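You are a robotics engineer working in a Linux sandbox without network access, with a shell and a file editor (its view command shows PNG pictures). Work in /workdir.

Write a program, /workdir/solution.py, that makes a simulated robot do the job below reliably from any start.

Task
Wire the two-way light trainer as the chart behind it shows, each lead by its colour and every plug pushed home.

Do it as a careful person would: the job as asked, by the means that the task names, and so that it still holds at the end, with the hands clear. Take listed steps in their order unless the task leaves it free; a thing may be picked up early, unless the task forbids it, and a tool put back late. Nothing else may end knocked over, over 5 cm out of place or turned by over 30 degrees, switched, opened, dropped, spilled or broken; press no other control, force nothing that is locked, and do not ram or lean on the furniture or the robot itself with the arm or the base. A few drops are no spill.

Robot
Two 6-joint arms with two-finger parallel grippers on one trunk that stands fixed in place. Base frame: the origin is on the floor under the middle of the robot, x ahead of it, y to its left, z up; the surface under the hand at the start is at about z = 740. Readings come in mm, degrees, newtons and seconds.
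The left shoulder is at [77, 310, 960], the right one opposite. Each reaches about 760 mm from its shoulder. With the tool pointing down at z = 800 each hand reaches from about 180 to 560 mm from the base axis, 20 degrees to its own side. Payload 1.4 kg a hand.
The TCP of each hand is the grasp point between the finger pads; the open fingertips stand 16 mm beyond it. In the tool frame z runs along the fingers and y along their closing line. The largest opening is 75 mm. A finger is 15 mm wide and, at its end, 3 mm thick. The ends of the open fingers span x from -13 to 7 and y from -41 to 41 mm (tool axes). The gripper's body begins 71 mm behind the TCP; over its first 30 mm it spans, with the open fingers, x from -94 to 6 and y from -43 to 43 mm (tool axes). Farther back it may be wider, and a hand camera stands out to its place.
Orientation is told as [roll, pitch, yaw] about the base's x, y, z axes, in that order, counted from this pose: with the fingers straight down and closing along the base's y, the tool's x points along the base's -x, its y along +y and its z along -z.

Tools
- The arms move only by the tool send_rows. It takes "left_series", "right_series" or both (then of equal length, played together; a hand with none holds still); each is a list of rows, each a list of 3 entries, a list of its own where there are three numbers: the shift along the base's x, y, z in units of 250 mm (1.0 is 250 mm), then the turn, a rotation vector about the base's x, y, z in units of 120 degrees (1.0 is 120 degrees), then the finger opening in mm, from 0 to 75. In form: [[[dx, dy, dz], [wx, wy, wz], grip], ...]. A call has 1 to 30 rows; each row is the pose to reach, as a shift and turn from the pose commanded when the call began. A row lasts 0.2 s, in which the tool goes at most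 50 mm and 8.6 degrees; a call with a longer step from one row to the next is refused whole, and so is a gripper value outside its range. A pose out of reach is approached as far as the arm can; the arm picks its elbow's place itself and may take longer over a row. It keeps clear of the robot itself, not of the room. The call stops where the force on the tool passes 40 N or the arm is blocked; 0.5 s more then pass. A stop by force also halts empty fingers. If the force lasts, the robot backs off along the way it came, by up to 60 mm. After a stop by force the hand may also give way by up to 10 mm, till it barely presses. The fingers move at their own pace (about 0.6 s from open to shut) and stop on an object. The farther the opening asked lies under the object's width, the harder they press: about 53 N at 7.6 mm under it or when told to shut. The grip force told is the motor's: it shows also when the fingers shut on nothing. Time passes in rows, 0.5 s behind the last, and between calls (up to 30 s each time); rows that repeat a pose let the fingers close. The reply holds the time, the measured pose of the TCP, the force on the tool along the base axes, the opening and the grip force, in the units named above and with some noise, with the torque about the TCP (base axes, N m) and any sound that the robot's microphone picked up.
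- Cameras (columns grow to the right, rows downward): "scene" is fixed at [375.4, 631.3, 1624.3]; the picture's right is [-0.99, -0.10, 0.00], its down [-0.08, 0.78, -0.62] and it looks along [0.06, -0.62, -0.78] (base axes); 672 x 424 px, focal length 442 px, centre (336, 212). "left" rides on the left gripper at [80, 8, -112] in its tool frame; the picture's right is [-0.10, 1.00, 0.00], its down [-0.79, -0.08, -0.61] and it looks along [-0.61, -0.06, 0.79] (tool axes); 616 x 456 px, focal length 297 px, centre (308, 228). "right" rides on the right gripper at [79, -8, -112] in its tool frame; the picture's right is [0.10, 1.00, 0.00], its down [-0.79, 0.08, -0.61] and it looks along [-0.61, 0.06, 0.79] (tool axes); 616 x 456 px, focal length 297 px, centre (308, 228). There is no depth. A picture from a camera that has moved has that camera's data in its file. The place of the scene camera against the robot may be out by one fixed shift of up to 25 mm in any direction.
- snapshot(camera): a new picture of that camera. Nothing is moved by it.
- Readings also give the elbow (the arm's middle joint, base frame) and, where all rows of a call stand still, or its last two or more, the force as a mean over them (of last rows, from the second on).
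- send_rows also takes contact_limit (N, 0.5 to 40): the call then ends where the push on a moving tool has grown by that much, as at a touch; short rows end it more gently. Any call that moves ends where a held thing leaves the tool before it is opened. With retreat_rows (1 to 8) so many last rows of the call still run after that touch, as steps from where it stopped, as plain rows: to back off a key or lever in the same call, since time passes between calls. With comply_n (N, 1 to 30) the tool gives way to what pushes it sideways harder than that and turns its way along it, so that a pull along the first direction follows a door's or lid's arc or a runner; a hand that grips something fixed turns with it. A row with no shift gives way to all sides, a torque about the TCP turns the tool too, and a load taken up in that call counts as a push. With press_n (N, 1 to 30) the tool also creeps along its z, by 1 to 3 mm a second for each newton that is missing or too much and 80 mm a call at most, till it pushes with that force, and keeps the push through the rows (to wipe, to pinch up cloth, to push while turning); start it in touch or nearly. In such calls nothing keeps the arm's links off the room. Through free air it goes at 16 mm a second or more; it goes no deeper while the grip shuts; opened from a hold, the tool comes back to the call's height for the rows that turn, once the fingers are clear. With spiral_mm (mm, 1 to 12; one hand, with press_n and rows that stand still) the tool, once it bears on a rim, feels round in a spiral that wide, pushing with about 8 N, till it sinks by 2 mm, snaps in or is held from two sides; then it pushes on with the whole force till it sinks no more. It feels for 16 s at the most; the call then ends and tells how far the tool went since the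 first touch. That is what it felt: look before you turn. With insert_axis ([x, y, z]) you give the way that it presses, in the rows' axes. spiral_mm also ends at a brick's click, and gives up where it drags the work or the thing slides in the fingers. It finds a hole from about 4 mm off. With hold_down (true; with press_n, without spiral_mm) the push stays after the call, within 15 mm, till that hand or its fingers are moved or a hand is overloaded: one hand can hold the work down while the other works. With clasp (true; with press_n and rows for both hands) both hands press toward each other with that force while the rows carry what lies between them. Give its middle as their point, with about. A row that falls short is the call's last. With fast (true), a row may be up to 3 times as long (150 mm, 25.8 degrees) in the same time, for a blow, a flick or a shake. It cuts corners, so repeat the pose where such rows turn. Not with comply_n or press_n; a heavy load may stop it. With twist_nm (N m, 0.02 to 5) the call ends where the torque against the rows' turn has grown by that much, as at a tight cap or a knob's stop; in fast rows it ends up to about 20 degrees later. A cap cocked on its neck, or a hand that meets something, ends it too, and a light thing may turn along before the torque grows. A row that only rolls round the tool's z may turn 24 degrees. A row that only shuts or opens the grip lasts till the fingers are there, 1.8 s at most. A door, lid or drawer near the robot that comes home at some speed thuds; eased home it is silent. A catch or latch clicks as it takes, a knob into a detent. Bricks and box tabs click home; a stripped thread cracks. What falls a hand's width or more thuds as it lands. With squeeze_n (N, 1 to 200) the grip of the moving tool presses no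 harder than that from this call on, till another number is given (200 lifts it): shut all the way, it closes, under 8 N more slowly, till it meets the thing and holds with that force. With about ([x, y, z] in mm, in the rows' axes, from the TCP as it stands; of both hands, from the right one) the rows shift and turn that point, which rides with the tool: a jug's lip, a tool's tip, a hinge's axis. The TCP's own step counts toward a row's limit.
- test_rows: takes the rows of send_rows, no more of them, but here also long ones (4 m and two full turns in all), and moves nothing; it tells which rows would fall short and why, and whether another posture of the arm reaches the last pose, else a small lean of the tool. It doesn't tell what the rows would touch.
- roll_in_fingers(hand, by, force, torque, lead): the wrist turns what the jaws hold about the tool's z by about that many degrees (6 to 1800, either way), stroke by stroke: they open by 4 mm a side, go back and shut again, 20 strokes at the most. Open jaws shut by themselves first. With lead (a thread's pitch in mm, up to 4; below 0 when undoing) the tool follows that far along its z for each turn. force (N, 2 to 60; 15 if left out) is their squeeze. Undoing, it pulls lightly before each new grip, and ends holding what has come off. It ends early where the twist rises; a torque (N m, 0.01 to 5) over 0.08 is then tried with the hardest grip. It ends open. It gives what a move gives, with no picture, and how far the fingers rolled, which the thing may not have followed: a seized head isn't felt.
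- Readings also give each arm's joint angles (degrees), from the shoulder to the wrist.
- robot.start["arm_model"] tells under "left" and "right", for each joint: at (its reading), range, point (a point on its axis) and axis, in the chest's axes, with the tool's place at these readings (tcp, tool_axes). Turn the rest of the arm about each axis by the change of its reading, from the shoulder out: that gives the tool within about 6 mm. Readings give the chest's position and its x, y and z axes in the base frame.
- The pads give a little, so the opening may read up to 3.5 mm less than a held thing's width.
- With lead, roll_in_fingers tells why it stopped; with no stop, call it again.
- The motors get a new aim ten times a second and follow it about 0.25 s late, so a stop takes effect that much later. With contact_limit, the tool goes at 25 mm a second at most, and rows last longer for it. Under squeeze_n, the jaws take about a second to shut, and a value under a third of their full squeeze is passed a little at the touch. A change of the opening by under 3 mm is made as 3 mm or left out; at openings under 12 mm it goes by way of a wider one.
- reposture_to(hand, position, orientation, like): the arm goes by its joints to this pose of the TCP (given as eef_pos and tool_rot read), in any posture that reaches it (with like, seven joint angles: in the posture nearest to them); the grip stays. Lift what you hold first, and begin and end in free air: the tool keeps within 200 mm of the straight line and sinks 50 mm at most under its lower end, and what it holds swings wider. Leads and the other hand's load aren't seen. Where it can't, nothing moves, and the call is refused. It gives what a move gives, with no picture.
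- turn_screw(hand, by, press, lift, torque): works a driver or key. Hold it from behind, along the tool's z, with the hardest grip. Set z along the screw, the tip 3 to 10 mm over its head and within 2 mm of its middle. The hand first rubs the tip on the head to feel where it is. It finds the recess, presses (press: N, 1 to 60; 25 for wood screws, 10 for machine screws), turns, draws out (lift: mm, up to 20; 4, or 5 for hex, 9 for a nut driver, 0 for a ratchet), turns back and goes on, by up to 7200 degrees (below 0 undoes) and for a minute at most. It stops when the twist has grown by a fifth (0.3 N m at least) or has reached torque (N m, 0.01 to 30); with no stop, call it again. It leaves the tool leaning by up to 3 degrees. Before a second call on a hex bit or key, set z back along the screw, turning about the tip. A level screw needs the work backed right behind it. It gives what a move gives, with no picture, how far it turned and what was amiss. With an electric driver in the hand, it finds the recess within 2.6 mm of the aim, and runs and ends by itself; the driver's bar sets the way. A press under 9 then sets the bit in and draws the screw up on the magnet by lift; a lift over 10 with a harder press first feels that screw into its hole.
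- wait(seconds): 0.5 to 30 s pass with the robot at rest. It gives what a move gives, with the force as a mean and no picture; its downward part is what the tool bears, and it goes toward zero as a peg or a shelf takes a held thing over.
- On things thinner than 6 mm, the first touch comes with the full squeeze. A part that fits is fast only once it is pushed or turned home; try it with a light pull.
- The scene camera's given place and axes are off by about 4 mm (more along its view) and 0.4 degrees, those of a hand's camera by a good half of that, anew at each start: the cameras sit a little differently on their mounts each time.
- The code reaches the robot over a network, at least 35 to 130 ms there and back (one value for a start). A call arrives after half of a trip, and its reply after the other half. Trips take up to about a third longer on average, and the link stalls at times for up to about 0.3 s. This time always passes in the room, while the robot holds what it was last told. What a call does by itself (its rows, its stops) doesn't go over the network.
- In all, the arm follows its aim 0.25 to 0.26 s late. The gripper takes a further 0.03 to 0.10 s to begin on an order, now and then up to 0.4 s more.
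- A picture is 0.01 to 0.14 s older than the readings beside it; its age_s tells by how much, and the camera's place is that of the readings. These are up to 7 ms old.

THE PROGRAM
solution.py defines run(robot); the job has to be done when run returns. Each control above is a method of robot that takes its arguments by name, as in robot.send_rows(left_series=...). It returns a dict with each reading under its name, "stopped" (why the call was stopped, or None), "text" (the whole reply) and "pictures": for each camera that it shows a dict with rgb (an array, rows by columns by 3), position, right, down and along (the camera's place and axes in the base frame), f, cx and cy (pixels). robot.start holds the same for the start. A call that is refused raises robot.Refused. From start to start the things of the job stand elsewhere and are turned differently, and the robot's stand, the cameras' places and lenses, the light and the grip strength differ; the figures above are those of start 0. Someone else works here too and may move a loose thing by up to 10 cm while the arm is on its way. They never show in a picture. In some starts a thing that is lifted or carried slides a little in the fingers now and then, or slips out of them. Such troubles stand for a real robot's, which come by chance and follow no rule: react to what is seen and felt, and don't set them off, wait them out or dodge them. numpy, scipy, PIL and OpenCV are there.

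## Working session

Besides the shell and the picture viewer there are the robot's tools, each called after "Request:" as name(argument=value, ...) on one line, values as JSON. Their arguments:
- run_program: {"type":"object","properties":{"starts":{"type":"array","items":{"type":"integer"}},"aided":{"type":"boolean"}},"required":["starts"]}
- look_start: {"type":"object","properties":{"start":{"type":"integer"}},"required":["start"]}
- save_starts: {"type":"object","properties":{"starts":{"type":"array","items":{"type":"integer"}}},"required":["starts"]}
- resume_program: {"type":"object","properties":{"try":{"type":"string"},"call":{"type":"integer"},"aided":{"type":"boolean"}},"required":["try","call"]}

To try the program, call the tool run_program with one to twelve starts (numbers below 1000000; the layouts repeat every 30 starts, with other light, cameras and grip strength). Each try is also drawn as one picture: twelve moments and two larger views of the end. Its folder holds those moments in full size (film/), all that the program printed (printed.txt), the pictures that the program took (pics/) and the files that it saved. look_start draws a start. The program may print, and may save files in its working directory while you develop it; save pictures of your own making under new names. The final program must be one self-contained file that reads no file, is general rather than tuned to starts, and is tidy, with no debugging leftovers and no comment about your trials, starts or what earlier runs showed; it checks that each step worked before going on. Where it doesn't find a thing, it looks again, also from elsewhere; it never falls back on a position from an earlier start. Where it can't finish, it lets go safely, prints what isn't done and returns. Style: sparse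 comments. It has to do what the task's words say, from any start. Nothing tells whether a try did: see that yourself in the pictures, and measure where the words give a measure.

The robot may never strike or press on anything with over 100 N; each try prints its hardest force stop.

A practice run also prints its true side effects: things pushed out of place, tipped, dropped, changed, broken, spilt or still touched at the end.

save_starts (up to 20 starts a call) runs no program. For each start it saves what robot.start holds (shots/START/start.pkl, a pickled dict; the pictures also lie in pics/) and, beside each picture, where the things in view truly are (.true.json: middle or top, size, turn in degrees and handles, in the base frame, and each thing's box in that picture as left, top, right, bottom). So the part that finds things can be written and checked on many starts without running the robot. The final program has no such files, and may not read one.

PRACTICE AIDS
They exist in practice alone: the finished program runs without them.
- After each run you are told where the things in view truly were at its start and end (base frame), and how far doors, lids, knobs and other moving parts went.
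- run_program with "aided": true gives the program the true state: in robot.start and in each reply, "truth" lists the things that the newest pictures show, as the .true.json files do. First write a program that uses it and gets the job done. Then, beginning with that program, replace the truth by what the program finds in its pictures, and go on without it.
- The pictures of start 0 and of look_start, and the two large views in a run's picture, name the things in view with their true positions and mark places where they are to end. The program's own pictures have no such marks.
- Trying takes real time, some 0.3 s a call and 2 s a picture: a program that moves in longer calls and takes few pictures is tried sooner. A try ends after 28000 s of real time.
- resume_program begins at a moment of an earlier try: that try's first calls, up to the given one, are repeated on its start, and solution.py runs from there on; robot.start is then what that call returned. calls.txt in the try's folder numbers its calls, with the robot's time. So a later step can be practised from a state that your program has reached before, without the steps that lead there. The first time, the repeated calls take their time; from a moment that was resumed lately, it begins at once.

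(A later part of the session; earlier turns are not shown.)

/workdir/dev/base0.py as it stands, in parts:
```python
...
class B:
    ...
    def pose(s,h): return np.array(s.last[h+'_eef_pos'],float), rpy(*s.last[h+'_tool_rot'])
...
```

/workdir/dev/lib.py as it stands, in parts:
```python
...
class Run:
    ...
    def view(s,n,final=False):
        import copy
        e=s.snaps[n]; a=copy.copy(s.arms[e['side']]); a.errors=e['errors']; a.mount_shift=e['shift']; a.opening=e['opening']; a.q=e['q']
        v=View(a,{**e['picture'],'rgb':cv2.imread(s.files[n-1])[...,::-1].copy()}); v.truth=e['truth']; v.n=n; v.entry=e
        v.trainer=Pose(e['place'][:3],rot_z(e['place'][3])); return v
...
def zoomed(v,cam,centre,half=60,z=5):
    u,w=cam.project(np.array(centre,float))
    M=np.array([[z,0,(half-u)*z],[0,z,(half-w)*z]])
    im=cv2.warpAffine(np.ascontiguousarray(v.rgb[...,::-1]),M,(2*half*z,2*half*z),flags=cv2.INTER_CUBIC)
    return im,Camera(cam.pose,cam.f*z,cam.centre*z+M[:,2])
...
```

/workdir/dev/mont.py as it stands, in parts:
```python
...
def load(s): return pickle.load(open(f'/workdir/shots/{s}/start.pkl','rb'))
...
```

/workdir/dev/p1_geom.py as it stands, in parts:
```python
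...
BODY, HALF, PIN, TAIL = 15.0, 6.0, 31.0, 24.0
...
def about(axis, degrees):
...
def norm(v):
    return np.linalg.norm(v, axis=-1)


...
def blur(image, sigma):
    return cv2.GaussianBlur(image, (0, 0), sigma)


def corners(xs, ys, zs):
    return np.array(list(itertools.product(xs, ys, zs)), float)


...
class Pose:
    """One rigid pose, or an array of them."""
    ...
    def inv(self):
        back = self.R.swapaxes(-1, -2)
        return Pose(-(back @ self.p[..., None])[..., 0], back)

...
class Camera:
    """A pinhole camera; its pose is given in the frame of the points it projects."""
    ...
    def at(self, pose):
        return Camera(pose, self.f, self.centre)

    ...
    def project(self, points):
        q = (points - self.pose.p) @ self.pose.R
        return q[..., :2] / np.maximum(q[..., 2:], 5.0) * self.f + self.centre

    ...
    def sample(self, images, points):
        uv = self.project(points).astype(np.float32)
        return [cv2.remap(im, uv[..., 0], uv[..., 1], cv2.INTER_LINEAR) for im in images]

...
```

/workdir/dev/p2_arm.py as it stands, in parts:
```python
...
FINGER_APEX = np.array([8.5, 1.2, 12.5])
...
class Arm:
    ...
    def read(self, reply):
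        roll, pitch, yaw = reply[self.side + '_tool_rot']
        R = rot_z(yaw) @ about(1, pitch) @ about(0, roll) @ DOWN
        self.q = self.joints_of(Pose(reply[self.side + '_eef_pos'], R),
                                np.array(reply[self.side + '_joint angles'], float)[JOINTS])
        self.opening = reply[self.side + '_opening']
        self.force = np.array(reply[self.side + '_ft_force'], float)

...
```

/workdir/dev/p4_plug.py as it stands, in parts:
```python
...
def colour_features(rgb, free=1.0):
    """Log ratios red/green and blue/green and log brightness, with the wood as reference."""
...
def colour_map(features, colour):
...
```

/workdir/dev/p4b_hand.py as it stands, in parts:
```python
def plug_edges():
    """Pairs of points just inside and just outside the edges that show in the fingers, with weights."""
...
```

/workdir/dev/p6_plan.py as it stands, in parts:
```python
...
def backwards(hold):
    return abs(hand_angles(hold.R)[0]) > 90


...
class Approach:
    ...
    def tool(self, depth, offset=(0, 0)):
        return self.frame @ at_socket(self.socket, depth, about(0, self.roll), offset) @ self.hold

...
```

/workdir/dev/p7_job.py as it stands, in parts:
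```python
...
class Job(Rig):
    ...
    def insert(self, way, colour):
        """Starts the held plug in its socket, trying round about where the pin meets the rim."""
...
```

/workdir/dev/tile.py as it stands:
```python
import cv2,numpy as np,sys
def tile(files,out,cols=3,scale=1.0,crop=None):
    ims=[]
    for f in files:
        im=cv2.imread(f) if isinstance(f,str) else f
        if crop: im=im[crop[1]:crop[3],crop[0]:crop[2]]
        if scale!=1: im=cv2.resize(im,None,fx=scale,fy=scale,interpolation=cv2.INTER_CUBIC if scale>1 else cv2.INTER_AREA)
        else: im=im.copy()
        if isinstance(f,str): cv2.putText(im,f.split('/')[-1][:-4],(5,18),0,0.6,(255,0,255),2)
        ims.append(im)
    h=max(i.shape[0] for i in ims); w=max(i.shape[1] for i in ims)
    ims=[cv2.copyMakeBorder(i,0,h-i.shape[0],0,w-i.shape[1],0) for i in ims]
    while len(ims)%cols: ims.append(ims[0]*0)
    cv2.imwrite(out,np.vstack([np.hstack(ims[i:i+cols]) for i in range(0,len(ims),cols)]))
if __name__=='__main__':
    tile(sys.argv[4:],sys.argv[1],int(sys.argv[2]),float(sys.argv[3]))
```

View /workdir/dev/t.png

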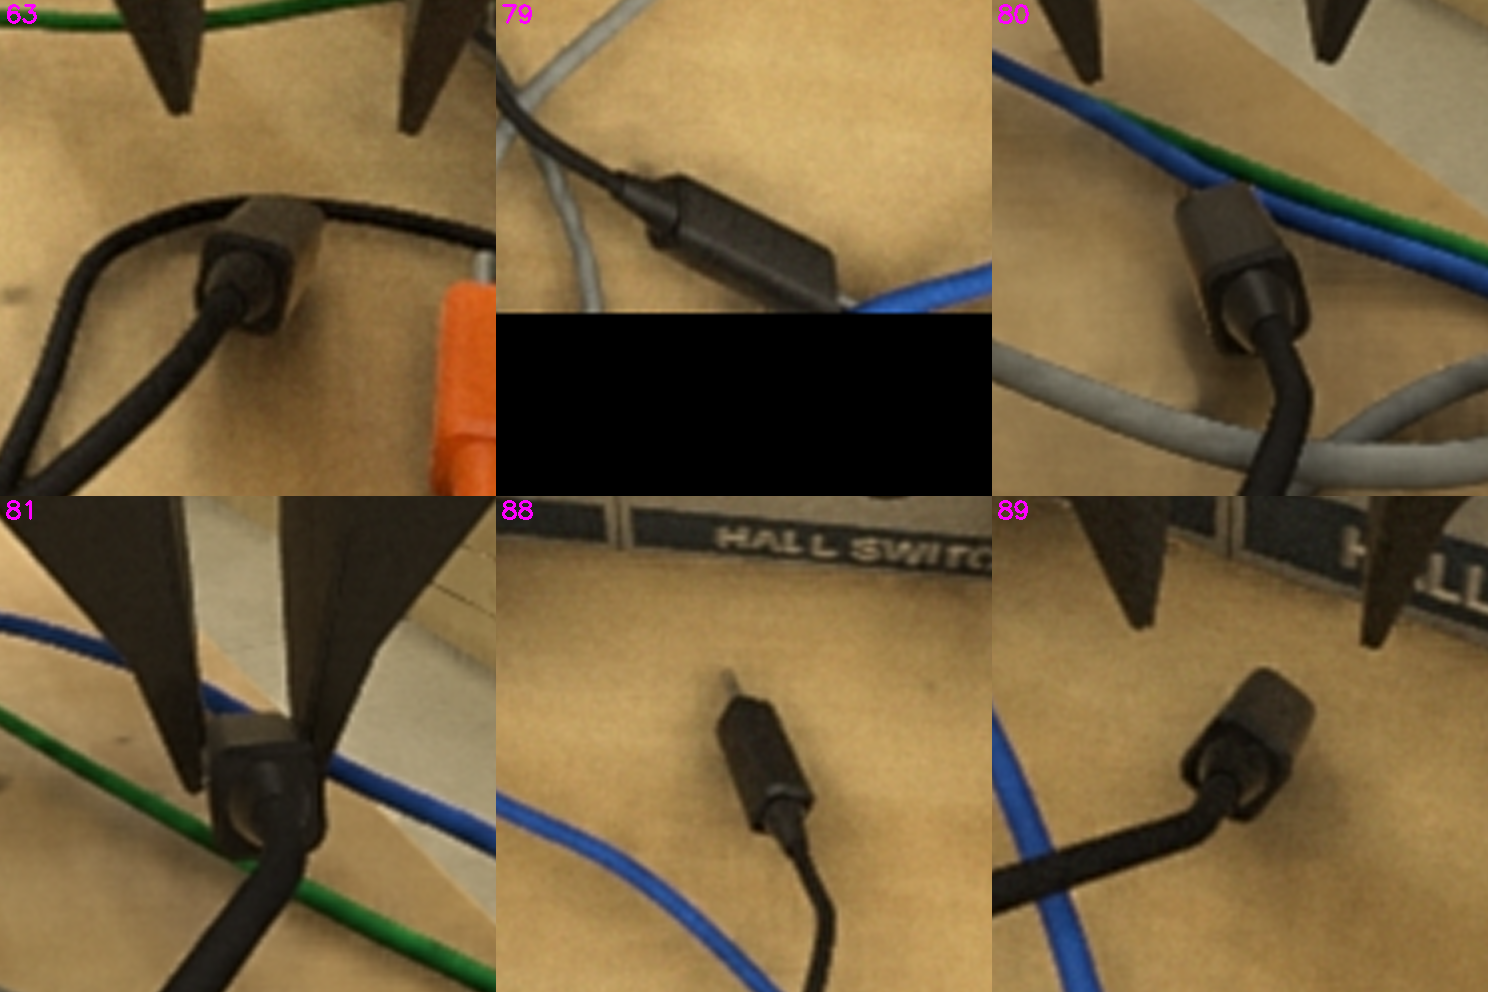

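```bash
cd /workdir/dev && cat p4_plug.py
```

```text
def ring(x, radius):
    t = np.radians(np.arange(0, 360, 45))
    return np.stack([0 * t + x, radius * np.cos(t), radius * np.sin(t)], -1)


PLUG_BODY = np.vstack([corners((1 - BODY, BODY - 1), (-HALF, HALF), (-4.4, 4.4)),
                       corners((1 - BODY, BODY - 1), (-4.4, 4.4), (-HALF, HALF)), ring(-BODY, 5.2), ring(BODY, 5.2)])
PLUG_TAIL = np.vstack([ring(-BODY, 3.9), ring(-TAIL, 2.5)])
PLUG_PIN = np.vstack([ring(BODY, 2.0), ring(PIN, 2.0)])
TRAINER_SOLIDS = [corners((-2, 102), (-271, 271), (-40, 36)), corners((12, 92), (-225, 105), (34, 50)),
                  corners((25, 80), (-215, -163), (34, 72))]
FLANKS = corners(np.arange(-13, 14), np.r_[-16:-8, 9:17], (2 - HALF,))
PLUG_TOP = corners(np.arange(-13, 13), np.arange(-3, 3.1, 1), (HALF,))

Plug = collections.namedtuple('Plug', 'score pose dirt')


def colour_features(rgb, free=1.0):
    """Log ratios red/green and blue/green and log brightness, with the wood as reference."""
    image = rgb.astype(np.float32)
    r, g, b = np.moveaxis(image + 1, -1, 0)
    wood = (r > 1.08 * g) & (r < 1.5 * g) & (b < 0.75 * g) & (b > 0.42 * g) & (g > 70) & (free > 0)
    if wood.sum() > 500:
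        image = image * (np.float32([205, 165, 100]) / np.median(image[wood], 0))
        image[(r > 248) & (g > 215) & (b > 0.45 * g) & (b < 0.8 * g)] = 230, 185, 112  # wood in glare
    r, g, b = np.moveaxis(np.log(blur(image, 0.6) + 10), -1, 0)
    return r - g, b - g, (r + g + b) / 3


def colour_map(features, colour):
    red, blue, light = features
    tests = {
        'blue': lambda: [ramp(blue - red, -0.1, 0.45), ramp(blue, -0.1, 0.1)],
        'green': lambda: [ramp(red, -0.05, -0.4), ramp(blue, -0.1, -0.35)],
        'orange': lambda: [ramp(red, 0.33, 0.52), ramp(blue + 0.5 * light, 1.85, 1.65) + ramp(light, 4.45, 4.65)],
        'brown': lambda: [ramp(red + 0.25 * blue, 0.14, 0.26), ramp(light, 4.85, 4.5), ramp(blue, -0.95, -0.75)],
        'grey': lambda: [ramp(blue - red, -0.55, -0.3), ramp(blue - red, 0.3, 0.1), ramp(red, -0.2, -0.08),
                         ramp(light, 4.1, 4.4)],
        'black': lambda: [ramp(light, 4.7, 4.3), ramp(red, 0.36, 0.24), ramp(red, -0.25, -0.1), ramp(blue, 0.3, 0.1)],
        'shade': lambda: [ramp(blue + 0.4 * np.maximum(0, 3.9 - light), -0.33, -0.43)],
        'wood': lambda: [ramp(red, 0.08, 0.14), ramp(red, 0.45, 0.36), ramp(blue, -0.28, -0.38), ramp(light, 4.2, 4.5)],
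        'yellow': lambda: [ramp(blue, -0.85, -1.05), ramp(red, 0.42, 0.34), ramp(red, 0.0, 0.08), ramp(light, 4.3, 4.5)],
    }
    return np.min(tests[colour](), 0).astype(np.float32)


def strangers(colour):
    """The bright colours that cannot be taken for this one."""
    return [c for c in ('green', 'blue', 'orange') if c != colour and (c, colour) != ('orange', 'brown')]


def yellow_labels(rgb, camera):
    """Trainer poses suggested by its yellow supply label."""
    mask = colour_map(colour_features(rgb), 'yellow') > 0.5
    mask = cv2.morphologyEx(mask.astype(np.uint8), cv2.MORPH_CLOSE, np.ones((3, 3), np.uint8))
    found = []
    for contour in cv2.findContours(mask, cv2.RETR_EXTERNAL, cv2.CHAIN_APPROX_NONE)[0]:
        if len(contour) > 30:
            outline = camera.on_level(contour[:, 0], TABLE + SOCKET_HEIGHT + YELLOW_LABEL[2])[:, :2].astype(np.float32)
            centre, size, angle = cv2.minAreaRect(outline)
            if 50 < min(size) and max(size) < 110 and cv2.contourArea(outline) > 0.7 * size[0] * size[1]:
                yaw = (angle + 45) % 90 - 45
                place = np.r_[centre, TABLE + SOCKET_HEIGHT] - rot_z(yaw) @ (YELLOW_LABEL * [1, 1, 0])
                found.append((abs(min(size) - 72) + abs(max(size) - 80), Pose(place, rot_z(yaw))))
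    return found


def lying(x, y, yaw, table=TABLE):
    return Pose(np.stack([x, y, 0 * x + table + HALF], -1), rot_z(yaw))


class Patch:
    """An enlarged cut-out of some maps, on which solids can be drawn to a fraction of a pixel."""

    def __init__(self, camera, maps, centre, radius):
        depth = max((centre - camera.pose.p) @ camera.pose.R[:, 2], 40.0)
        zoom = 2.5 * depth / camera.f
        size = int(2.5 * 2 * radius)
        self.camera = Camera(camera.pose, camera.f * zoom,
                             (camera.centre - camera.project(centre)) * zoom + size / 2)
        warp = np.c_[np.eye(2) * zoom, self.camera.centre - camera.centre * zoom]
        self.maps = [cv2.warpAffine(m, warp, (size, size)) for m in maps]

    def draw(self, solids, pose):
        mask = np.zeros(self.maps[0].shape, np.uint8)
        for solid in solids:
            hull = cv2.convexHull((self.camera.project(pose(solid)) * 16).astype(np.int32))
            cv2.fillConvexPoly(mask, hull, 255, cv2.LINE_AA, 4)
        return mask.astype(np.float32) / 255


def climb(score, start, steps, evaluations=90):
    simplex = np.vstack([start, start + np.diag(steps)])
    return minimize(lambda x: -score(x), start, method='Nelder-Mead',
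                    options={'initial_simplex': simplex, 'maxfev': evaluations, 'xatol': 0.1, 'fatol': 1e9}).x


class TableScan:
    """Looks for plugs that lie on the table in one picture."""

    def __init__(self, rgb, camera, free, hidden):
        self.camera = camera
        self.free = free * (1 - camera.silhouette(hidden, rgb.shape, 1))
        self.features = colour_features(rgb, self.free)
        self.wood = colour_map(self.features, 'wood')
        self.other = {c: colour_map(self.features, c) for c in CHART}
        # The blurred rim of a blue cord looks grey, and wood in deep shade looks black.
        shade = self.other['black'] * colour_map(self.features, 'shade')
        self.other['black'] -= cv2.morphologyEx(shade, cv2.MORPH_OPEN, np.ones((4, 4), np.uint8)).clip(0, shade)
        self.other['grey'] *= 1 - cv2.dilate(self.other['blue'], np.ones((5, 5), np.uint8))

    def sees(self, points):
        steep = norm(points - self.camera.pose.p) < 2.0 * (self.camera.pose.p[2] - TABLE)
        return steep & (self.camera.sample([self.free], points)[0] > 0.99)

    def candidates(self, colour, centre, radius):
        """Peaks of a bar-shaped filter, turned in steps, over the table seen from above."""
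        axis = np.arange(-radius, radius + 1, 2.0)
        y, x = np.meshgrid(centre[1] + axis, centre[0] + axis)
        points = np.stack([x, y, 0 * x + TABLE + HALF], -1)
        own, wood, free = self.camera.sample([self.other[colour] * self.free, self.wood * self.free, self.free], points)
        own *= np.linalg.norm(points - self.camera.pose.p, axis=-1) < 3.0 * (self.camera.pose.p[2] - TABLE)
        dy, dx = np.meshgrid(np.arange(-24, 25, 2.0), np.arange(-24, 25, 2.0))
        responses = []
        for angle in np.radians(np.arange(0, 180, 15)):
            along = np.abs(dx * np.cos(angle) + dy * np.sin(angle))
            across = np.abs(dy * np.cos(angle) - dx * np.sin(angle))
            core, flank = 1.0 * (along < 15) * (across < 5), 1.0 * (along < 15) * (across > 11) * (across < 17)
            responses.append(cv2.filter2D(own, -1, core / core.sum() - 0.7 * flank / flank.sum()))
        best = np.max(responses, 0) * (blur(wood, 10) > 0.15 * blur(free, 10))
        peaks = np.argwhere((best > 0.42) & (best == cv2.dilate(best, np.ones((5, 5), np.uint8))))
        peaks = sorted(map(tuple, peaks), key=lambda rc: -best[rc])[:6]
        return [np.array([x[rc], y[rc], 15.0 * np.argmax([r[rc] for r in responses])]) for rc in peaks]

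    def fit(self, colour, start):
        """Fits the plug's outline; returns its score and pose."""
        others = np.max([m for c, m in self.other.items() if c != colour], 0) * (1 - self.other[colour])
        patch = Patch(self.camera, [self.other[colour], others, self.free, self.wood], lying(*start).p, 62)
        own, others, free, wood = patch.maps
        gain = (2 * own - 1 + 0.7 * others) * free
        x = climb(lambda x: (gain * patch.draw([PLUG_BODY, PLUG_TAIL], lying(*x))).sum(), start, [2, 2, 8])
        pose = lying(*x)
        body = patch.draw([PLUG_BODY], pose)
        margin = cv2.dilate(body, np.ones((19, 19), np.uint8)) - cv2.dilate(body, np.ones((7, 7), np.uint8))

        def share(image, mask, unseen):
            return ((image * mask * free).sum() + 20 * unseen) / ((mask * free).sum() + 20)

        def outside(solid):
            return patch.draw([solid], pose) * (1 - body)

        cord = max(share(own, outside(np.vstack([ring(-TAIL, 1), ring(-TAIL - 16, 1) + [0, s, -1]])), 0.4)
                   for s in range(-8, 9, 2))
        score = (share(own + 0.5 * others, body, 0) - share(own, margin, 0)
                 + 0.4 * (share(own, outside(PLUG_TAIL), 0.4) + cord - 2)
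                 - 0.3 * share(own, outside(PLUG_PIN * [1, 1.8, 1.8]), 0.4)
                 - 0.3 * share(own, outside(np.vstack([ring(PIN + 3, 1.5), ring(PIN + 12, 1.5)])), 0.2)
                 - ramp(share(wood, margin, 0), 0.25, 0.0) * 0.5
                 - ramp((body * free).sum() / (body.sum() + 1), 0.85, 0.3))
        return score, pose

    def dirt(self, colour, pose):
        """How much lies where the fingers would go; a cord across the plug counts double."""
        free = self.free * (1 - self.camera.silhouette([pose(PLUG_BODY)], self.free.shape, 3))
        wood, own, seen = self.camera.sample([self.wood, self.other[colour], free], pose(FLANKS)[None])
        bright = np.max([self.other[c] for c in strangers(colour)], 0)
        return (((1 - wood + own) * seen).sum() / (seen.sum() + 20)
                + self.camera.sample([bright], pose(PLUG_TOP)[None])[0].mean())

    def plugs(self, colour, centre, radius):
        fits = [self.fit(colour, start + [0, 0, flip])
                for start in self.candidates(colour, centre, radius) for flip in (0, 180)]
        found = []
        for score, pose in sorted(fits, key=lambda f: -f[0]):
            if score > 0.3 and all(norm(pose.p - other.pose.p) > 11 for other in found):
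                found.append(Plug(score, pose, self.dirt(colour, pose)))
        return found

    def cord(self, colour, near):
        """The piece of cord that runs through or close by a pose, or None."""
        shift, turn, _ = corners(np.arange(-12, 12.1, 0.5), np.arange(-30, 31, 10), (0,)).T
        poses = near @ Pose(np.outer(shift, [0, 1, 0]), rot_z(turn))
        core, flanks = [self.camera.sample([self.other[colour] * self.free], poses(corners(np.arange(-9, 10), ys, (2 - HALF,))))[0]
                        for ys in ((-1, 0, 1), (-6, 6))]
        score = core.mean(1) - flanks.mean(1) - np.abs(shift) / 80
        return poses[score.argmax()] if score.max() > 0.3 else None


class TableMap:
    """The table round the trainer as last seen from above: bare wood and each lead's colour."""
    POINTS = corners(np.arange(-200, 261, 2), np.arange(-560, 561, 2), (2 - SOCKET_HEIGHT,)).reshape(231, 561, 3)
    TURNS = np.array([0, 8, -8, 20, -20])

    def __init__(self):
        self.layers = {name: np.zeros(self.POINTS.shape[:2], np.float32) for name in ('wood', *CHART)}
        self.age()

    def age(self):
        self.range = np.full(self.POINTS.shape[:2], np.inf)

    def update(self, scan, trainer):
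        """Takes over what a scan shows, unless it was seen from much closer since anything was moved."""
        points = trainer(self.POINTS)
        distance = norm(points - scan.camera.pose.p)
        seen = scan.sees(points) & (self.POINTS[..., 0] > TABLE_EDGE) & (distance < self.range + 40)
        self.range[seen] = np.minimum(self.range, distance)[seen]
        for name, image in {'wood': scan.wood, **scan.other}.items():
            self.layers[name][seen] = scan.camera.sample([blur(image, 0.6)], points)[0][seen]

    def at(self, name, points):
        cells = np.float32((points[..., :2] - self.POINTS[0, 0, :2]) / 2)
        return cv2.remap(self.layers[name], cells[..., 1], cells[..., 0], cv2.INTER_LINEAR)

    def touches(self, colour, plug, other):
        """Whether a plug or its half of a short lead lies on, under or close by another lead."""
        path = np.vstack([plug([[PIN, 0, 0], [0, 0, 0]])[:, :2], self.trace(colour, plug([-TAIL, 0, 0]), plug.yaw + 180, 170)])
        return (self.at(other, path[:, None] + 14 * direction(np.arange(0, 360, 10))[:, :2]) > 0.7).sum() > 4

    def lumps(self, colour):
        """The middles of patches that may be one or two plugs of a colour."""
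        mask = cv2.morphologyEx(np.uint8(self.layers[colour] > 0.5), cv2.MORPH_OPEN, np.ones((4, 4), np.uint8))
        _, _, stats, middles = cv2.connectedComponentsWithStats(mask)
        points = [self.POINTS[int(row), int(col)] for (col, row), area in zip(middles, stats[:, 4]) if 30 < area < 330]
        return [point for point in points if abs(point[1]) < 500]

    def trace(self, colour, start, yaws, length):
        """Follows a cord from a point in steps of 5 mm, as far as it shows."""
        yaws = np.atleast_1d(yaws)
        paths, scores = np.tile(start[:2], (len(yaws), 1, 1)), np.zeros(len(yaws))
        best, best_path = 0, paths[0]
        for _ in range(int(length / 5)):
            yaws = yaws[:, None] + self.TURNS
            ends = paths[:, -1:] + 5 * direction(yaws)[..., :2]
            fresh = (norm(ends[:, :, None] - paths[:, None, :-3]) > 5).all(-1)
            own = self.at(colour, ends) * fresh - 0.5 * sum(self.at(other, ends) for other in strangers(colour))
            scores = (scores[:, None] + 2.5 * own - self.at('wood', ends) - 0.15
                      - np.abs(self.TURNS) / 50).ravel()
            order, ends, yaws = np.argsort(-scores), ends.reshape(-1, 2), yaws.ravel()
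            keep = order[np.sort(np.unique(np.c_[ends // 2, yaws // 12][order], axis=0, return_index=True)[1])[:200]]
            paths = np.concatenate([paths[keep // len(self.TURNS)], ends[keep, None]], 1)
            yaws, scores = yaws[keep], scores[keep]
            if scores[0] > best:
                best, best_path = scores[0], paths[0]
            elif scores[0] < best - 16:
                break
        return best_path
```

```bash
cd /workdir/dev && cat > t_pitch.py <<'E'
from lib import *
cases=[]
for d in sorted(glob.glob('/workdir/runs/02[3459]*')):
    if not os.path.isdir(d) or not os.path.exists(d+'/log.pkl'): continue
    r=Run(d.split('/')[-1])
    for n,e in r.snaps.items():
        if 'hold' in e and 'colour' in e:
            hold=Pose(*e['hold'])
            if backwards(hold): continue
            v=r.view(n); tool=v.arm.tool(v.q)
            ts=[t for t in e['truth'] or [] if t['name']==e['colour']+' plug' and norm(np.array(t['centre'])-tool.p)<32]
            if len(ts)!=1: continue
            pl=tool@hold.inv(); pitch=np.degrees(np.arcsin(pl.R[2,0]))
            v.truth=None; v.entry=None
            cases.append(dict(run=d.split('/')[-1],n=n,by=e['by'],colour=e['colour'],hold=hold,true=ts[0].get('tilt',90)-90,pitch=pitch,z=ts[0]['centre'][2],tool=tool,rgb=v.rgb,free=v.free.astype(np.float16),in_hand=v.in_hand))
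print(len(cases)); err=np.array([c['true']-c['pitch'] for c in cases])
for by in ('lift','insert'):
    m=np.array([c['by']==by for c in cases]); print(by,m.sum(),np.histogram(err[m],[-90,-20,-14,-10,-7,-4,-2,2,4,7,10,14,20,90])[0])
print([(c['run'][-11:],c['n'],c['by'][0],c['colour'],round(e)) for c,e in zip(cases,err) if abs(e)>8 and c['by']=='lift'])
for c in cases: c['hold']=(c['hold'].p,c['hold'].R); c['tool']=(c['tool'].p,c['tool'].R); k=c['in_hand']; c['in_hand']=(k.pose.p,k.pose.R,k.f,k.centre)
pickle.dump(cases,open('/tmp/holds.pkl','wb'))
E
python3 t_pitch.py; ls -la /tmp/holds.pkl; nproc; free -g | head -2
```

```text
830
lift 436 [  1   8   3   5  11  16 384   3   2   3   0   0   0]
insert 394 [  2  10   2   1   8  19 338   6   5   2   0   0   1]
[('023_start0', 47, 'l', 'black', -16), ('023_start1', 67, 'l', 'black', -12), ('023_start7', 99, 'l', 'brown', -10), ('024_start17', 118, 'l', 'brown', -16), ('024_start6', 68, 'l', 'black', -9), ('024_start8', 81, 'l', 'grey', -13), ('025_start15', 74, 'l', 'black', -10), ('025_start17', 100, 'l', 'brown', -9), ('025_start6', 113, 'l', 'orange', -19), ('025_start6', 130, 'l', 'orange', -22), ('029_start18', 64, 'l', 'black', -18), ('029_start18', 81, 'l', 'black', -16), ('029_start18', 162, 'l', 'black', -16), ('029_start18', 195, 'l', 'black', -9), ('029_start20', 64, 'l', 'grey', -12), ('029_start25', 101, 'l', 'black', -16), ('029_start28', 76, 'l', 'grey', -19)]
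-rw-r--r-- 1 agent agent 1166318785 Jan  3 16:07 /tmp/holds.pkl
2
               total        used        free      shared  buff/cache   available
Mem:               3           0           2           0           1           3
```

```bash
cd /workdir/dev && cat > t_crop.py <<'E'
from lib import *
cases=pickle.load(open('/tmp/holds.pkl','rb'))
for c in cases:
    p,R,f,cen=c['in_hand']; cam=Camera(Pose(p,R),f,cen); u,w=cam.project(np.array([3.,0,11])).astype(int)
    rgb,free=c['rgb'],c['free'].astype(np.float32); ft=colour_features(rgb,free)
    sl=(slice(w-70,w+70),slice(u-60,u+60))
    c['rgb']=rgb[sl].copy(); c['free']=free[sl].copy(); c['features']=[x[sl].copy() for x in ft]; c['in_hand']=(p,R,f,cen-[u-60,w-70])
pickle.dump(cases,open('/tmp/holds2.pkl','wb'))
E
python3 t_crop.py; rm /tmp/holds.pkl; cat > t_pv.py <<'E'
from lib import *
cases=pickle.load(open('/tmp/holds2.pkl','rb'))
sel=[c for c in cases if c['by']=='lift' and abs(c['true']-c['pitch'])>8][:16]+[c for c in cases if c['by']=='lift' and abs(c['true']-c['pitch'])<1 and c['colour'] in('black','brown','grey')][5::25][:8]
ims=[]
for c in sel:
    im=cv2.resize(c['rgb'][25:115,30:90,::-1],None,fx=3.2,fy=3.2,interpolation=cv2.INTER_CUBIC)[::-1,::-1]
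    im=(255*(im/255.)**0.6).astype(np.uint8).copy()
    cv2.putText(im,f"{c['true']-c['pitch']:.0f}",(5,22),0,0.7,(255,0,255),2); ims.append(im)
tile(ims,'t.png',8,1.0)
E
python3 t_pv.py
```

```text
(no output)
```

View /workdir/dev/t.png

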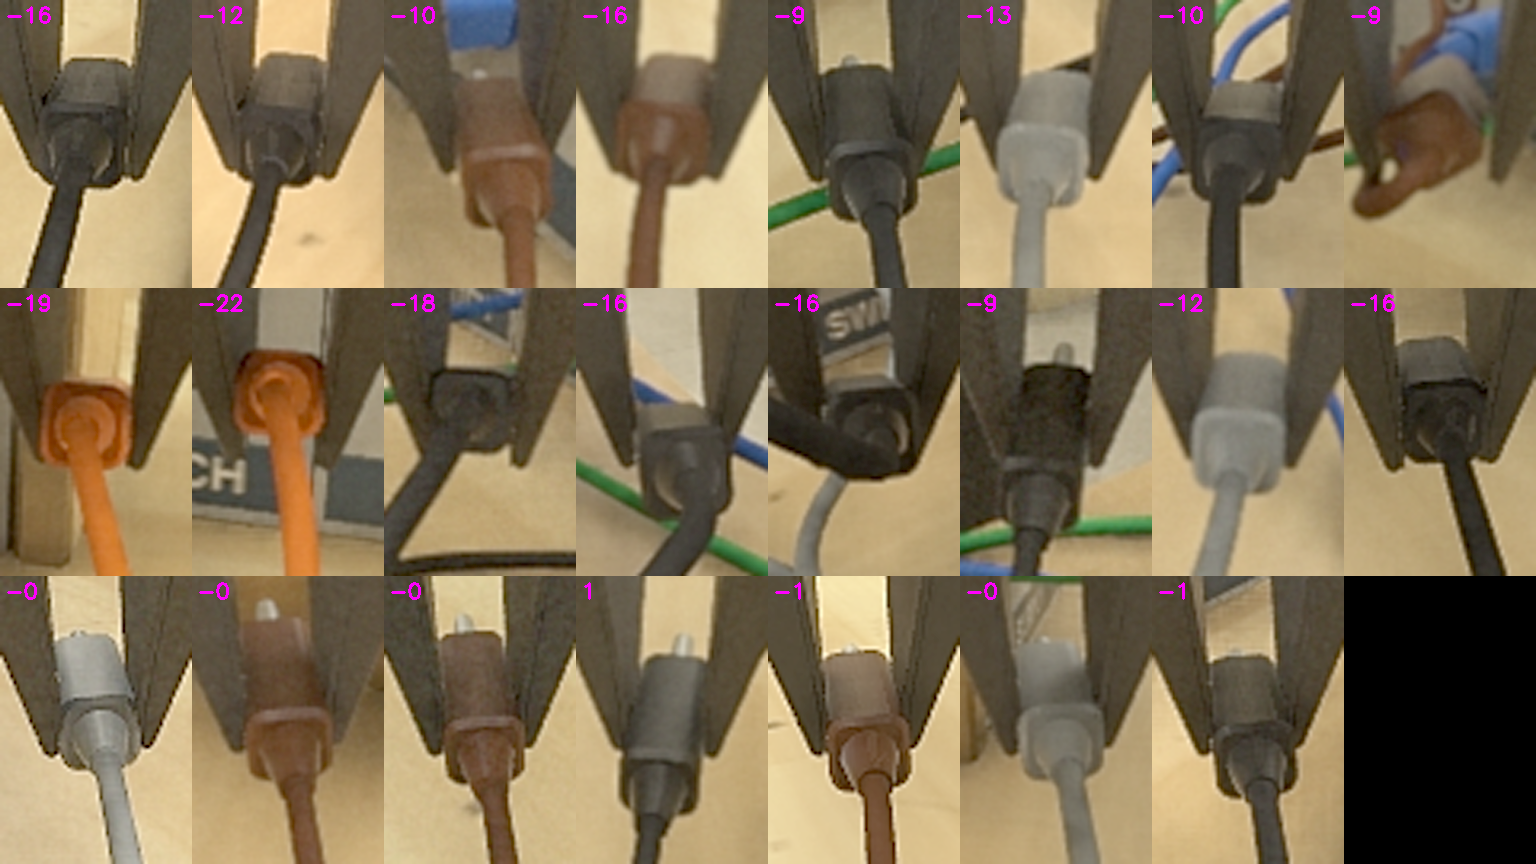

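```bash
cd /workdir/dev && cat > t_pf.py <<'E'
from lib import *
import os
cases=[c for c in pickle.load(open('/tmp/holds2.pkl','rb')) if c['by']=='lift' and 'start17' not in c['run']]
X,Z,PI=np.arange(-10,10.1,1),np.arange(-4,4.1,1/3),np.arange(-10,26.1,2)
base=corners(X,Z,PI); s=np.sin(np.radians(np.abs(base[:,2])))*(base[:,2]>0)
prop=np.maximum(BODY*s,PIN*s-4)
changes=base+np.outer(prop,[-1.5,1,0])
points,normals,weights=plug_edges()
out=[]
for c in cases:
    hold=Pose(*c['hold']); p,R,f,cen=c['in_hand']; cam=Camera(Pose(p,R),f,cen); colour=c['colour']
    image=np.log(blur(c['rgb'].astype(np.float32),0.5)+12); wood,own=colour_map(c['features'],'wood'),colour_map(c['features'],colour)
    plugs=hold.inv()@Pose(np.insert(changes[:,:2],1,0,1),about(1,changes[:,2]))
    inner,outer=[cam.sample([image,wood,own],plugs(points+d*normals)) for d in (-0.6,0.6)]
    contrast=norm(inner[0]-outer[0]); score=contrast/(contrast+0.2); rim=weights!=0.3
    deep,far=[cam.sample([wood,own],plugs(points+d*normals)) for d in (-1.5,1.5)]
    score+=rim*(-0.6*deep[0]+(0.4*(deep[1]-far[1]) if colour in ('green','blue','orange') else 0))
    out.append(np.stack([score[:,weights==w]@weights[weights==w] if w!=0.3 else score[:,6:10]@weights[6:10] for w in (1.0,0.3,0.7,0.4)]+[score[:,[13,17]]@weights[[13,17]]]).astype(np.float16))
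pickle.dump((base,changes,np.array(out),[{k:v for k,v in c.items() if k not in('rgb','free','features')} for c in cases]),open('/tmp/pf.pkl','wb'))
E
time python3 t_pf.py; cat > t_pf2.py <<'E'
from lib import *
base,changes,S,cases=pickle.load(open('/tmp/pf.pkl','rb'))
true=np.array([c['true']-c['pitch'] for c in cases])
def ev(name,prior,w=(1,1,1,1,1)):
    e=[];zt=[]
    for c,s in zip(cases,S):
        total=np.array(w,np.float32)@s.astype(np.float32)-prior; b=total.argmax()
        near=np.exp(4*(total-total[b]))*(np.abs(changes-changes[b])<=(4,2,4)).all(1); ch=near@changes/near.sum()
        pl=Pose(*c['tool'])@Pose(*c['hold']).inv()@Pose([ch[0],0,ch[1]],about(1,ch[2]))
        e.append(-ch[2]); zt.append(pl([PIN,0,0])[2]-c['z']-23*np.sin(np.radians(c['true'])))
    e=np.array(e)-true; zt=np.array(zt); big=true<-6
    print(name,'| normal: >4deg',(abs(e[~big])>4).sum(),'>8',(abs(e[~big])>8).sum(),'tip>2.5',(abs(zt[~big])>2.5).sum(),'>4',(abs(zt[~big])>4).sum(),'of',(~big).sum(),'| tilted >5deg',(abs(e[big])>5).sum(),'tip>2.5',(abs(zt[big])>2.5).sum(),'>4',(abs(zt[big])>4).sum(),'of',big.sum())
    return e,zt
ev('old',1.2*np.log1p(((changes/[2.5,.8,2.5])**2).sum(1)/2)+99*((changes[:,2]>14)|(changes[:,1]>5)))
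for a in (0.3,0.5,0.8):
  for sz in (0.8,1.2):
    for w in ((1,1,1,1,1),(1,2,1,1,1)):
        ev(f'{a} {sz} {w}',1.2*np.log1p(((base[:,:2]/[2.5,sz])**2).sum(1)/2)+a*(1+(base[:,2]<0))*np.log1p((base[:,2]/2.5)**2/2),w)
E
python3 t_pf2.py
```

```text
old | normal: >4deg 9 >8 1 tip>2.5 65 >4 20 of 369 | tilted >5deg 11 tip>2.5 10 >4 8 of 15
0.3 0.8 (1, 1, 1, 1, 1) | normal: >4deg 22 >8 17 tip>2.5 70 >4 19 of 369 | tilted >5deg 1 tip>2.5 8 >4 5 of 15
0.3 0.8 (1, 2, 1, 1, 1) | normal: >4deg 21 >8 16 tip>2.5 72 >4 20 of 369 | tilted >5deg 1 tip>2.5 8 >4 5 of 15
0.3 1.2 (1, 1, 1, 1, 1) | normal: >4deg 22 >8 16 tip>2.5 65 >4 15 of 369 | tilted >5deg 1 tip>2.5 9 >4 6 of 15
0.3 1.2 (1, 2, 1, 1, 1) | normal: >4deg 20 >8 13 tip>2.5 64 >4 18 of 369 | tilted >5deg 1 tip>2.5 9 >4 6 of 15
0.5 0.8 (1, 1, 1, 1, 1) | normal: >4deg 16 >8 7 tip>2.5 69 >4 22 of 369 | tilted >5deg 3 tip>2.5 8 >4 6 of 15
0.5 0.8 (1, 2, 1, 1, 1) | normal: >4deg 13 >8 8 tip>2.5 71 >4 20 of 369 | tilted >5deg 2 tip>2.5 8 >4 5 of 15
0.5 1.2 (1, 1, 1, 1, 1) | normal: >4deg 14 >8 8 tip>2.5 61 >4 19 of 369 | tilted >5deg 2 tip>2.5 9 >4 6 of 15
0.5 1.2 (1, 2, 1, 1, 1) | normal: >4deg 11 >8 5 tip>2.5 67 >4 17 of 369 | tilted >5deg 1 tip>2.5 8 >4 6 of 15
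0.8 0.8 (1, 1, 1, 1, 1) | normal: >4deg 8 >8 1 tip>2.5 65 >4 22 of 369 | tilted >5deg 5 tip>2.5 10 >4 7 of 15
0.8 0.8 (1, 2, 1, 1, 1) | normal: >4deg 7 >8 3 tip>2.5 68 >4 22 of 369 | tilted >5deg 4 tip>2.5 8 >4 6 of 15
0.8 1.2 (1, 1, 1, 1, 1) | normal: >4deg 8 >8 1 tip>2.5 61 >4 19 of 369 | tilted >5deg 7 tip>2.5 12 >4 8 of 15
0.8 1.2 (1, 2, 1, 1, 1) | normal: >4deg 8 >8 2 tip>2.5 61 >4 19 of 369 | tilted >5deg 5 tip>2.5 9 >4 7 of 15
real	0m30.838s
user	0m29.436s
sys	0m1.418s
```

```bash
cd /workdir/dev && cat > t_pf3.py <<'E'
exec(open('t_pf2.py').read().split("ev('old'")[0])
prior=1.2*np.log1p(((base[:,:2]/[2.5,1.2])**2).sum(1)/2)+0.4*(1+(base[:,2]<0))*np.log1p((base[:,2]/2.5)**2/2); w=(1,2,1,1,1)
e,zt=ev('x',prior,w)
full={(c['run'],c['n']):c for c in pickle.load(open('/tmp/holds2.pkl','rb'))}
ims=[]
for i in np.argsort(-abs(e))[:16]:
    c=full[cases[i]['run'],cases[i]['n']]; total=np.array(w,np.float32)@S[i].astype(np.float32)-prior; ch=changes[total.argmax()]
    p,R,f,cen=c['in_hand']; cam=Camera(Pose(p,R),f,cen); pl=Pose(*c['hold']).inv()@Pose([ch[0],0,ch[1]],about(1,ch[2]))
    im=cv2.resize(c['rgb'][15:125,30:90,::-1],None,fx=3.2,fy=3.2,interpolation=cv2.INTER_CUBIC); im=(255*(im/255.)**0.6).astype(np.uint8).copy()
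    for u,v in (cam.project(pl(plug_edges()[0]))-[30,15]+0.5)*3.2: cv2.circle(im,(int(u),int(v)),2,(0,255,255),-1)
    im=im[::-1,::-1].copy(); cv2.putText(im,f"{true[i]:.0f} {-ch[2]:.0f} {ch[0]:.0f} {ch[1]:.0f}",(5,22),0,0.7,(255,0,255),2); ims.append(im)
tile(ims,'t.png',8,1.0)
E
python3 t_pf3.py
```

```text
x | normal: >4deg 15 >8 8 tip>2.5 66 >4 18 of 369 | tilted >5deg 1 tip>2.5 9 >4 6 of 15
```

View /workdir/dev/t.png

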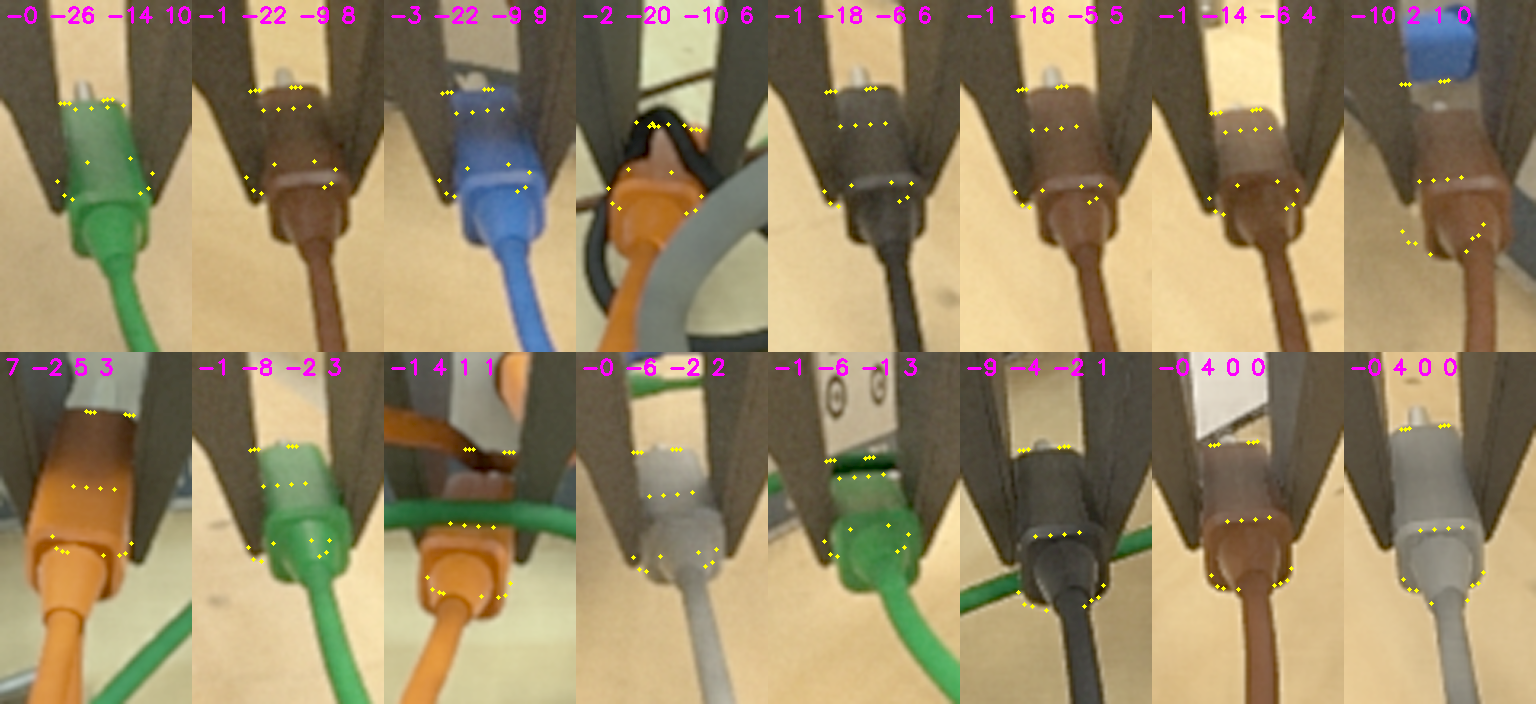

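```bash
cd /workdir/dev && cat > t_py.py <<'E'
from lib import *
cases=[c for c in pickle.load(open('/tmp/holds2.pkl','rb')) if 'start17' not in c['run'] and abs(c['true']-c['pitch'])<3]
changes=corners(np.arange(-6,6.1,1),np.arange(-3.5,3.6,0.25),np.arange(-2,2.1,1/3))
points,normals,weights=plug_edges()
res=collections.defaultdict(list)
for c in cases:
    hold=Pose(*c['hold']); p,R,f,cen=c['in_hand']; cam=Camera(Pose(p,R),f,cen); colour=c['colour']
    image=np.log(blur(c['rgb'].astype(np.float32),0.5)+12); wood,own=colour_map(c['features'],'wood'),colour_map(c['features'],colour)
    plugs=hold.inv()@Pose(changes,np.tile(np.eye(3),(len(changes),1,1)))
    inner,outer=[cam.sample([image,wood,own],plugs(points+d*normals)) for d in (-0.6,0.6)]
    contrast=norm(inner[0]-outer[0]); score=contrast/(contrast+0.2); rim=weights!=0.3
    deep,far=[cam.sample([wood,own],plugs(points+d*normals)) for d in (-1.5,1.5)]
    score+=rim*(-0.6*deep[0]+(0.4*(deep[1]-far[1]) if colour in ('green','blue','orange') else 0))
    t=score@weights; res[c['run'],'l' if p[1]>0 else 'r'].append(f"{changes[t.argmax()][1]:.1f}{c['by'][0]}")
for k,v in sorted(res.items()):
    if k[0][:3] in('025','029'): print(k[0][-7:],k[1],' '.join(v))
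E
python3 t_py.py; grep -h "shift" /workdir/runs/029_start18/dbg.txt
```

```text
start11 l -0.5l -0.5i -0.5l 0.2l
start11 r 0.8i 0.8l 0.8i 0.8l 3.5l -0.5l
start13 l -0.2l 0.0i 0.0l 0.8i -0.2i 0.2l -1.2i 0.2l -0.5i -0.2l 0.8i
start13 r 0.5l -0.5i 0.2i 1.0l 0.2l 0.5i 1.0i
start14 l -0.5i 0.0l -1.5i -0.2l -0.5i -0.5l -0.8i
start14 r 0.0l 0.8i -0.2l 0.2i 0.5l 0.2l 0.0i 0.0l -0.2i
start15 l 0.2i -0.5l 0.2i -0.8i 0.2l -0.8i 0.0l -1.5i
start15 r 0.5l 0.5i 0.2l 1.0i 0.2l 0.0i 0.8l 0.8i
start29 l 0.0l 1.0i 0.0l -0.8i 0.2l -0.2i -2.8l -0.8l -0.2i -0.2l -2.5i
start29 r 0.5l -0.8i 0.2l 0.5i 0.5l -0.5i 0.5l
_start3 l 0.5l 1.0i 0.5l 1.5i 0.5l 2.0i 0.0i
_start3 r -0.8i 0.8i -0.2l 0.8l
_start5 l 0.0l -0.2i -0.2l -0.2l -0.2i 0.2l -0.8i -0.5l -0.5i -0.2l -2.8i -0.8l -1.5i
_start5 r 0.2l -0.2i 0.5l 0.2i 0.8l 0.5i 0.5l 0.0i 0.8l 0.2i
_start6 l -0.8i
_start6 r 0.2l 0.5i 0.5l 0.5l 0.2l 0.8l 0.5i 0.8l 1.5i
_start7 l -1.0l -1.0l -1.2l -1.2l -1.5i -1.5l -2.5i
_start7 r 0.5l 0.0i 0.8l 2.5i 0.8l 0.5i 0.5l 0.5i 0.5l 2.2i
start16 l -0.2l -0.2i -0.2l -0.8i -1.0l 0.2i -0.5l -0.8i
start16 r 0.2l 0.2i 1.2l 1.2i 0.2l 2.5i 0.5l -0.5i 0.2i 0.5l 0.0i 0.5l 0.2i
start18 l 3.5l -0.5i -0.8l -0.2i -0.5l -0.5i -1.0l -0.8l -0.5i
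start18 r 0.2l 0.2i 0.2l 0.8i 0.5l 0.5i 0.5i 1.0l 0.5i 0.8l 0.5i
start19 l -0.8l -0.8i -0.5l 0.2i 0.2l -0.8i 0.0l -0.5l -0.8i -0.2l -0.2i
start19 r 0.5l 0.2i 0.5l 0.2i 0.0l 0.5l 0.5i 0.5l 0.5i -0.5l 0.5i 1.2l -0.2i
start20 l -0.2l 0.0i -0.5l -1.5i -0.2l -2.2i
start20 r 0.5l 0.0i 0.5l 0.0i 0.5l 0.2i -0.5l 0.2i -0.8i 0.0l 0.2i 0.5l 0.5i
start21 l 0.0l -0.2l -0.5i -0.2l 0.0i -0.2l -1.5i -0.5l -2.0i -0.5l -0.8i -0.2l -0.5i -0.2l -0.2i -0.2l -0.8i
start21 r 0.8l 1.5i 0.8l 1.2i 0.8l 0.8i 0.0l 0.5i
start22 l -0.2l 0.5l
start22 r -0.8i 0.2l -0.2i 0.5l 0.5l 0.2l 0.0l 0.5l 0.2i
start23 l -0.5l -2.8i 0.0i -1.5i
start23 r -2.2l -2.0i -2.0l -2.8i -2.0i -2.0l -1.5i -2.5l -2.0i -1.5i
start24 l 0.0l -0.5l -0.5i -0.5l 0.0i -0.5l 0.5i -0.8l -0.2i 0.0l 0.5i
start24 r 0.2l 0.8i 0.2l 0.8i 0.2l 0.5i 0.2l 0.0i 1.0l -0.2i
start25 l -0.5l -1.5i -0.2l -0.2i -0.5l -1.0i -0.8l -0.8i -0.5l -0.8i -0.8l -0.5i
start25 r 0.5l 2.0i 0.5l 0.8i 0.2l -0.2i
start26 l -0.5l -0.2i 0.5i 0.0l -0.8i -0.2l -2.8i 0.2i
start26 r 0.0i 0.8l
start28 l -0.2l -0.5l 0.0i -0.2l -0.5i -2.2l -0.8i
start28 r 0.8l -0.2i 0.2l 0.5i 0.2l 1.0i 0.2l 0.8i 0.5l 1.0i 0.5l 1.8i 0.0l 0.5i 0.8l 0.8i
  shift [-0.7, -0.1, 1.0]
  shift [-0.7, -0.1, 1.0]
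  shift [-0.7, -0.1, 1.0]
  shift [-0.5, 0.0, 0.7]
  shift [-0.5, 0.0, 0.7]
  shift [3.8, 0.9, -1.5]
  shift [3.8, 0.9, -1.5]
  shift [3.8, 0.9, -1.7]
  shift [3.8, 0.9, -1.7]
  shift [3.8, 0.9, -1.7]
```

```bash
cd /workdir/dev && grep -h "shift\|calibrated" /workdir/runs/029_start23/dbg.txt | cut -c1-150;  grep -h "shift\|calibrated" /workdir/runs/025_start7/dbg.txt | cut -c1-150; for f in /workdir/runs/02[3459]*/dbg.txt; do echo -n "${f:14:12} $(grep -c 'shift None' $f); "; done; python3 -c "
from lib import *
r=Run('029_start23')
ims=[]
for n in [n for n,e in r.snaps.items() if e['by']=='calibrate' and e['side']=='right'][:4]:
    v=r.view(n)
    for s in (-1,1):
        tip=FINGER_APEX*[1,s,1]+[0,s*v.opening/2,0]
        im,c=zoomed(v,v.arm.lens.at(v.arm.stated_mount),tip,30,5); cv2.circle(im,(150,150),3,(0,0,255),-1); ims.append(im)
tile(ims,'t.png',4,1.0)
"
```

```text
  shift [2.4, -1.2, -4.2]
  shift [2.4, -1.2, -4.2]
  shift [2.4, -1.2, -4.2]
  shift [2.4, -1.2, -4.2]
  shift [2.4, -1.2, -4.2]
calibrated left [451.6, -76.2, 780.3, -0.9] [-0.0, 0.1, 1.0, 2.1, -1.6, -0.9, 0.2, 0.2, 0.0, -0.3, -0.0]
  shift None
  shift None
  shift None
  shift [1.5, 2.6, -0.1]
  shift [1.5, 2.6, -0.1]
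calibrated right [477.8, -50.0, 780.2, 3.5] [3.9, -0.3, 0.0, -5.3, 1.9, -2.7, 0.3, -0.1, 0.2, -0.2, -0.2]
  shift [-1.3, 1.0, 3.9]
  shift None
  shift [0.3, 2.1, 1.1]
  shift [0.4, 2.2, 0.9]
  shift [0.4, 2.2, 0.9]
calibrated left [462.8, 23.7, 779.5, -0.6] [-0.0, 0.4, -0.1, 2.0, -0.6, -1.7, 0.2, 0.2, -0.1, 0.1, -0.0]
  shift [0.9, -0.7, 1.8]
  shift [0.9, -0.7, 1.8]
  shift [1.0, -0.7, 1.8]
  shift [1.0, -0.7, 1.7]
  shift [1.0, -0.7, 1.7]
calibrated right [462.3, 23.5, 779.5, -0.3] [0.1, -0.0, 0.7, 1.4, 2.5, -3.2, 0.2, 0.1, 0.2, -0.2, -0.1]
023_start0/d 0; 023_start1/d 0; 023_start14/ 1; 023_start17/ 0; 023_start2/d 0; 023_start27/ 1; 023_start4/d 3; 023_start5/d 2; 023_start7/d 3; 023_start9/d 3; 024_start10/ 0; 024_start11/ 0; 024_start12/ 0; 024_start13/ 0; 024_start15/ 0; 024_start17/ 0; 024_start2/d 0; 024_start3/d 2; 024_start6/d 0; 024_start8/d 1; 025_start11/ 0; 025_start13/ 0; 025_start14/ 1; 025_start15/ 0; 025_start17/ 0; 025_start29/ 0; 025_start3/d 2; 025_start5/d 2; 025_start6/d 1; 025_start7/d 1; 029_start16/ 0; 029_start17/ 0; 029_start18/ 0; 029_start19/ 0; 029_start20/ 0; 029_start21/ 0; 029_start22/ 0; 029_start23/ 3; 029_start24/ 0; 029_start25/ 0; 029_start26/ 0; 029_start28/ 0; 
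```

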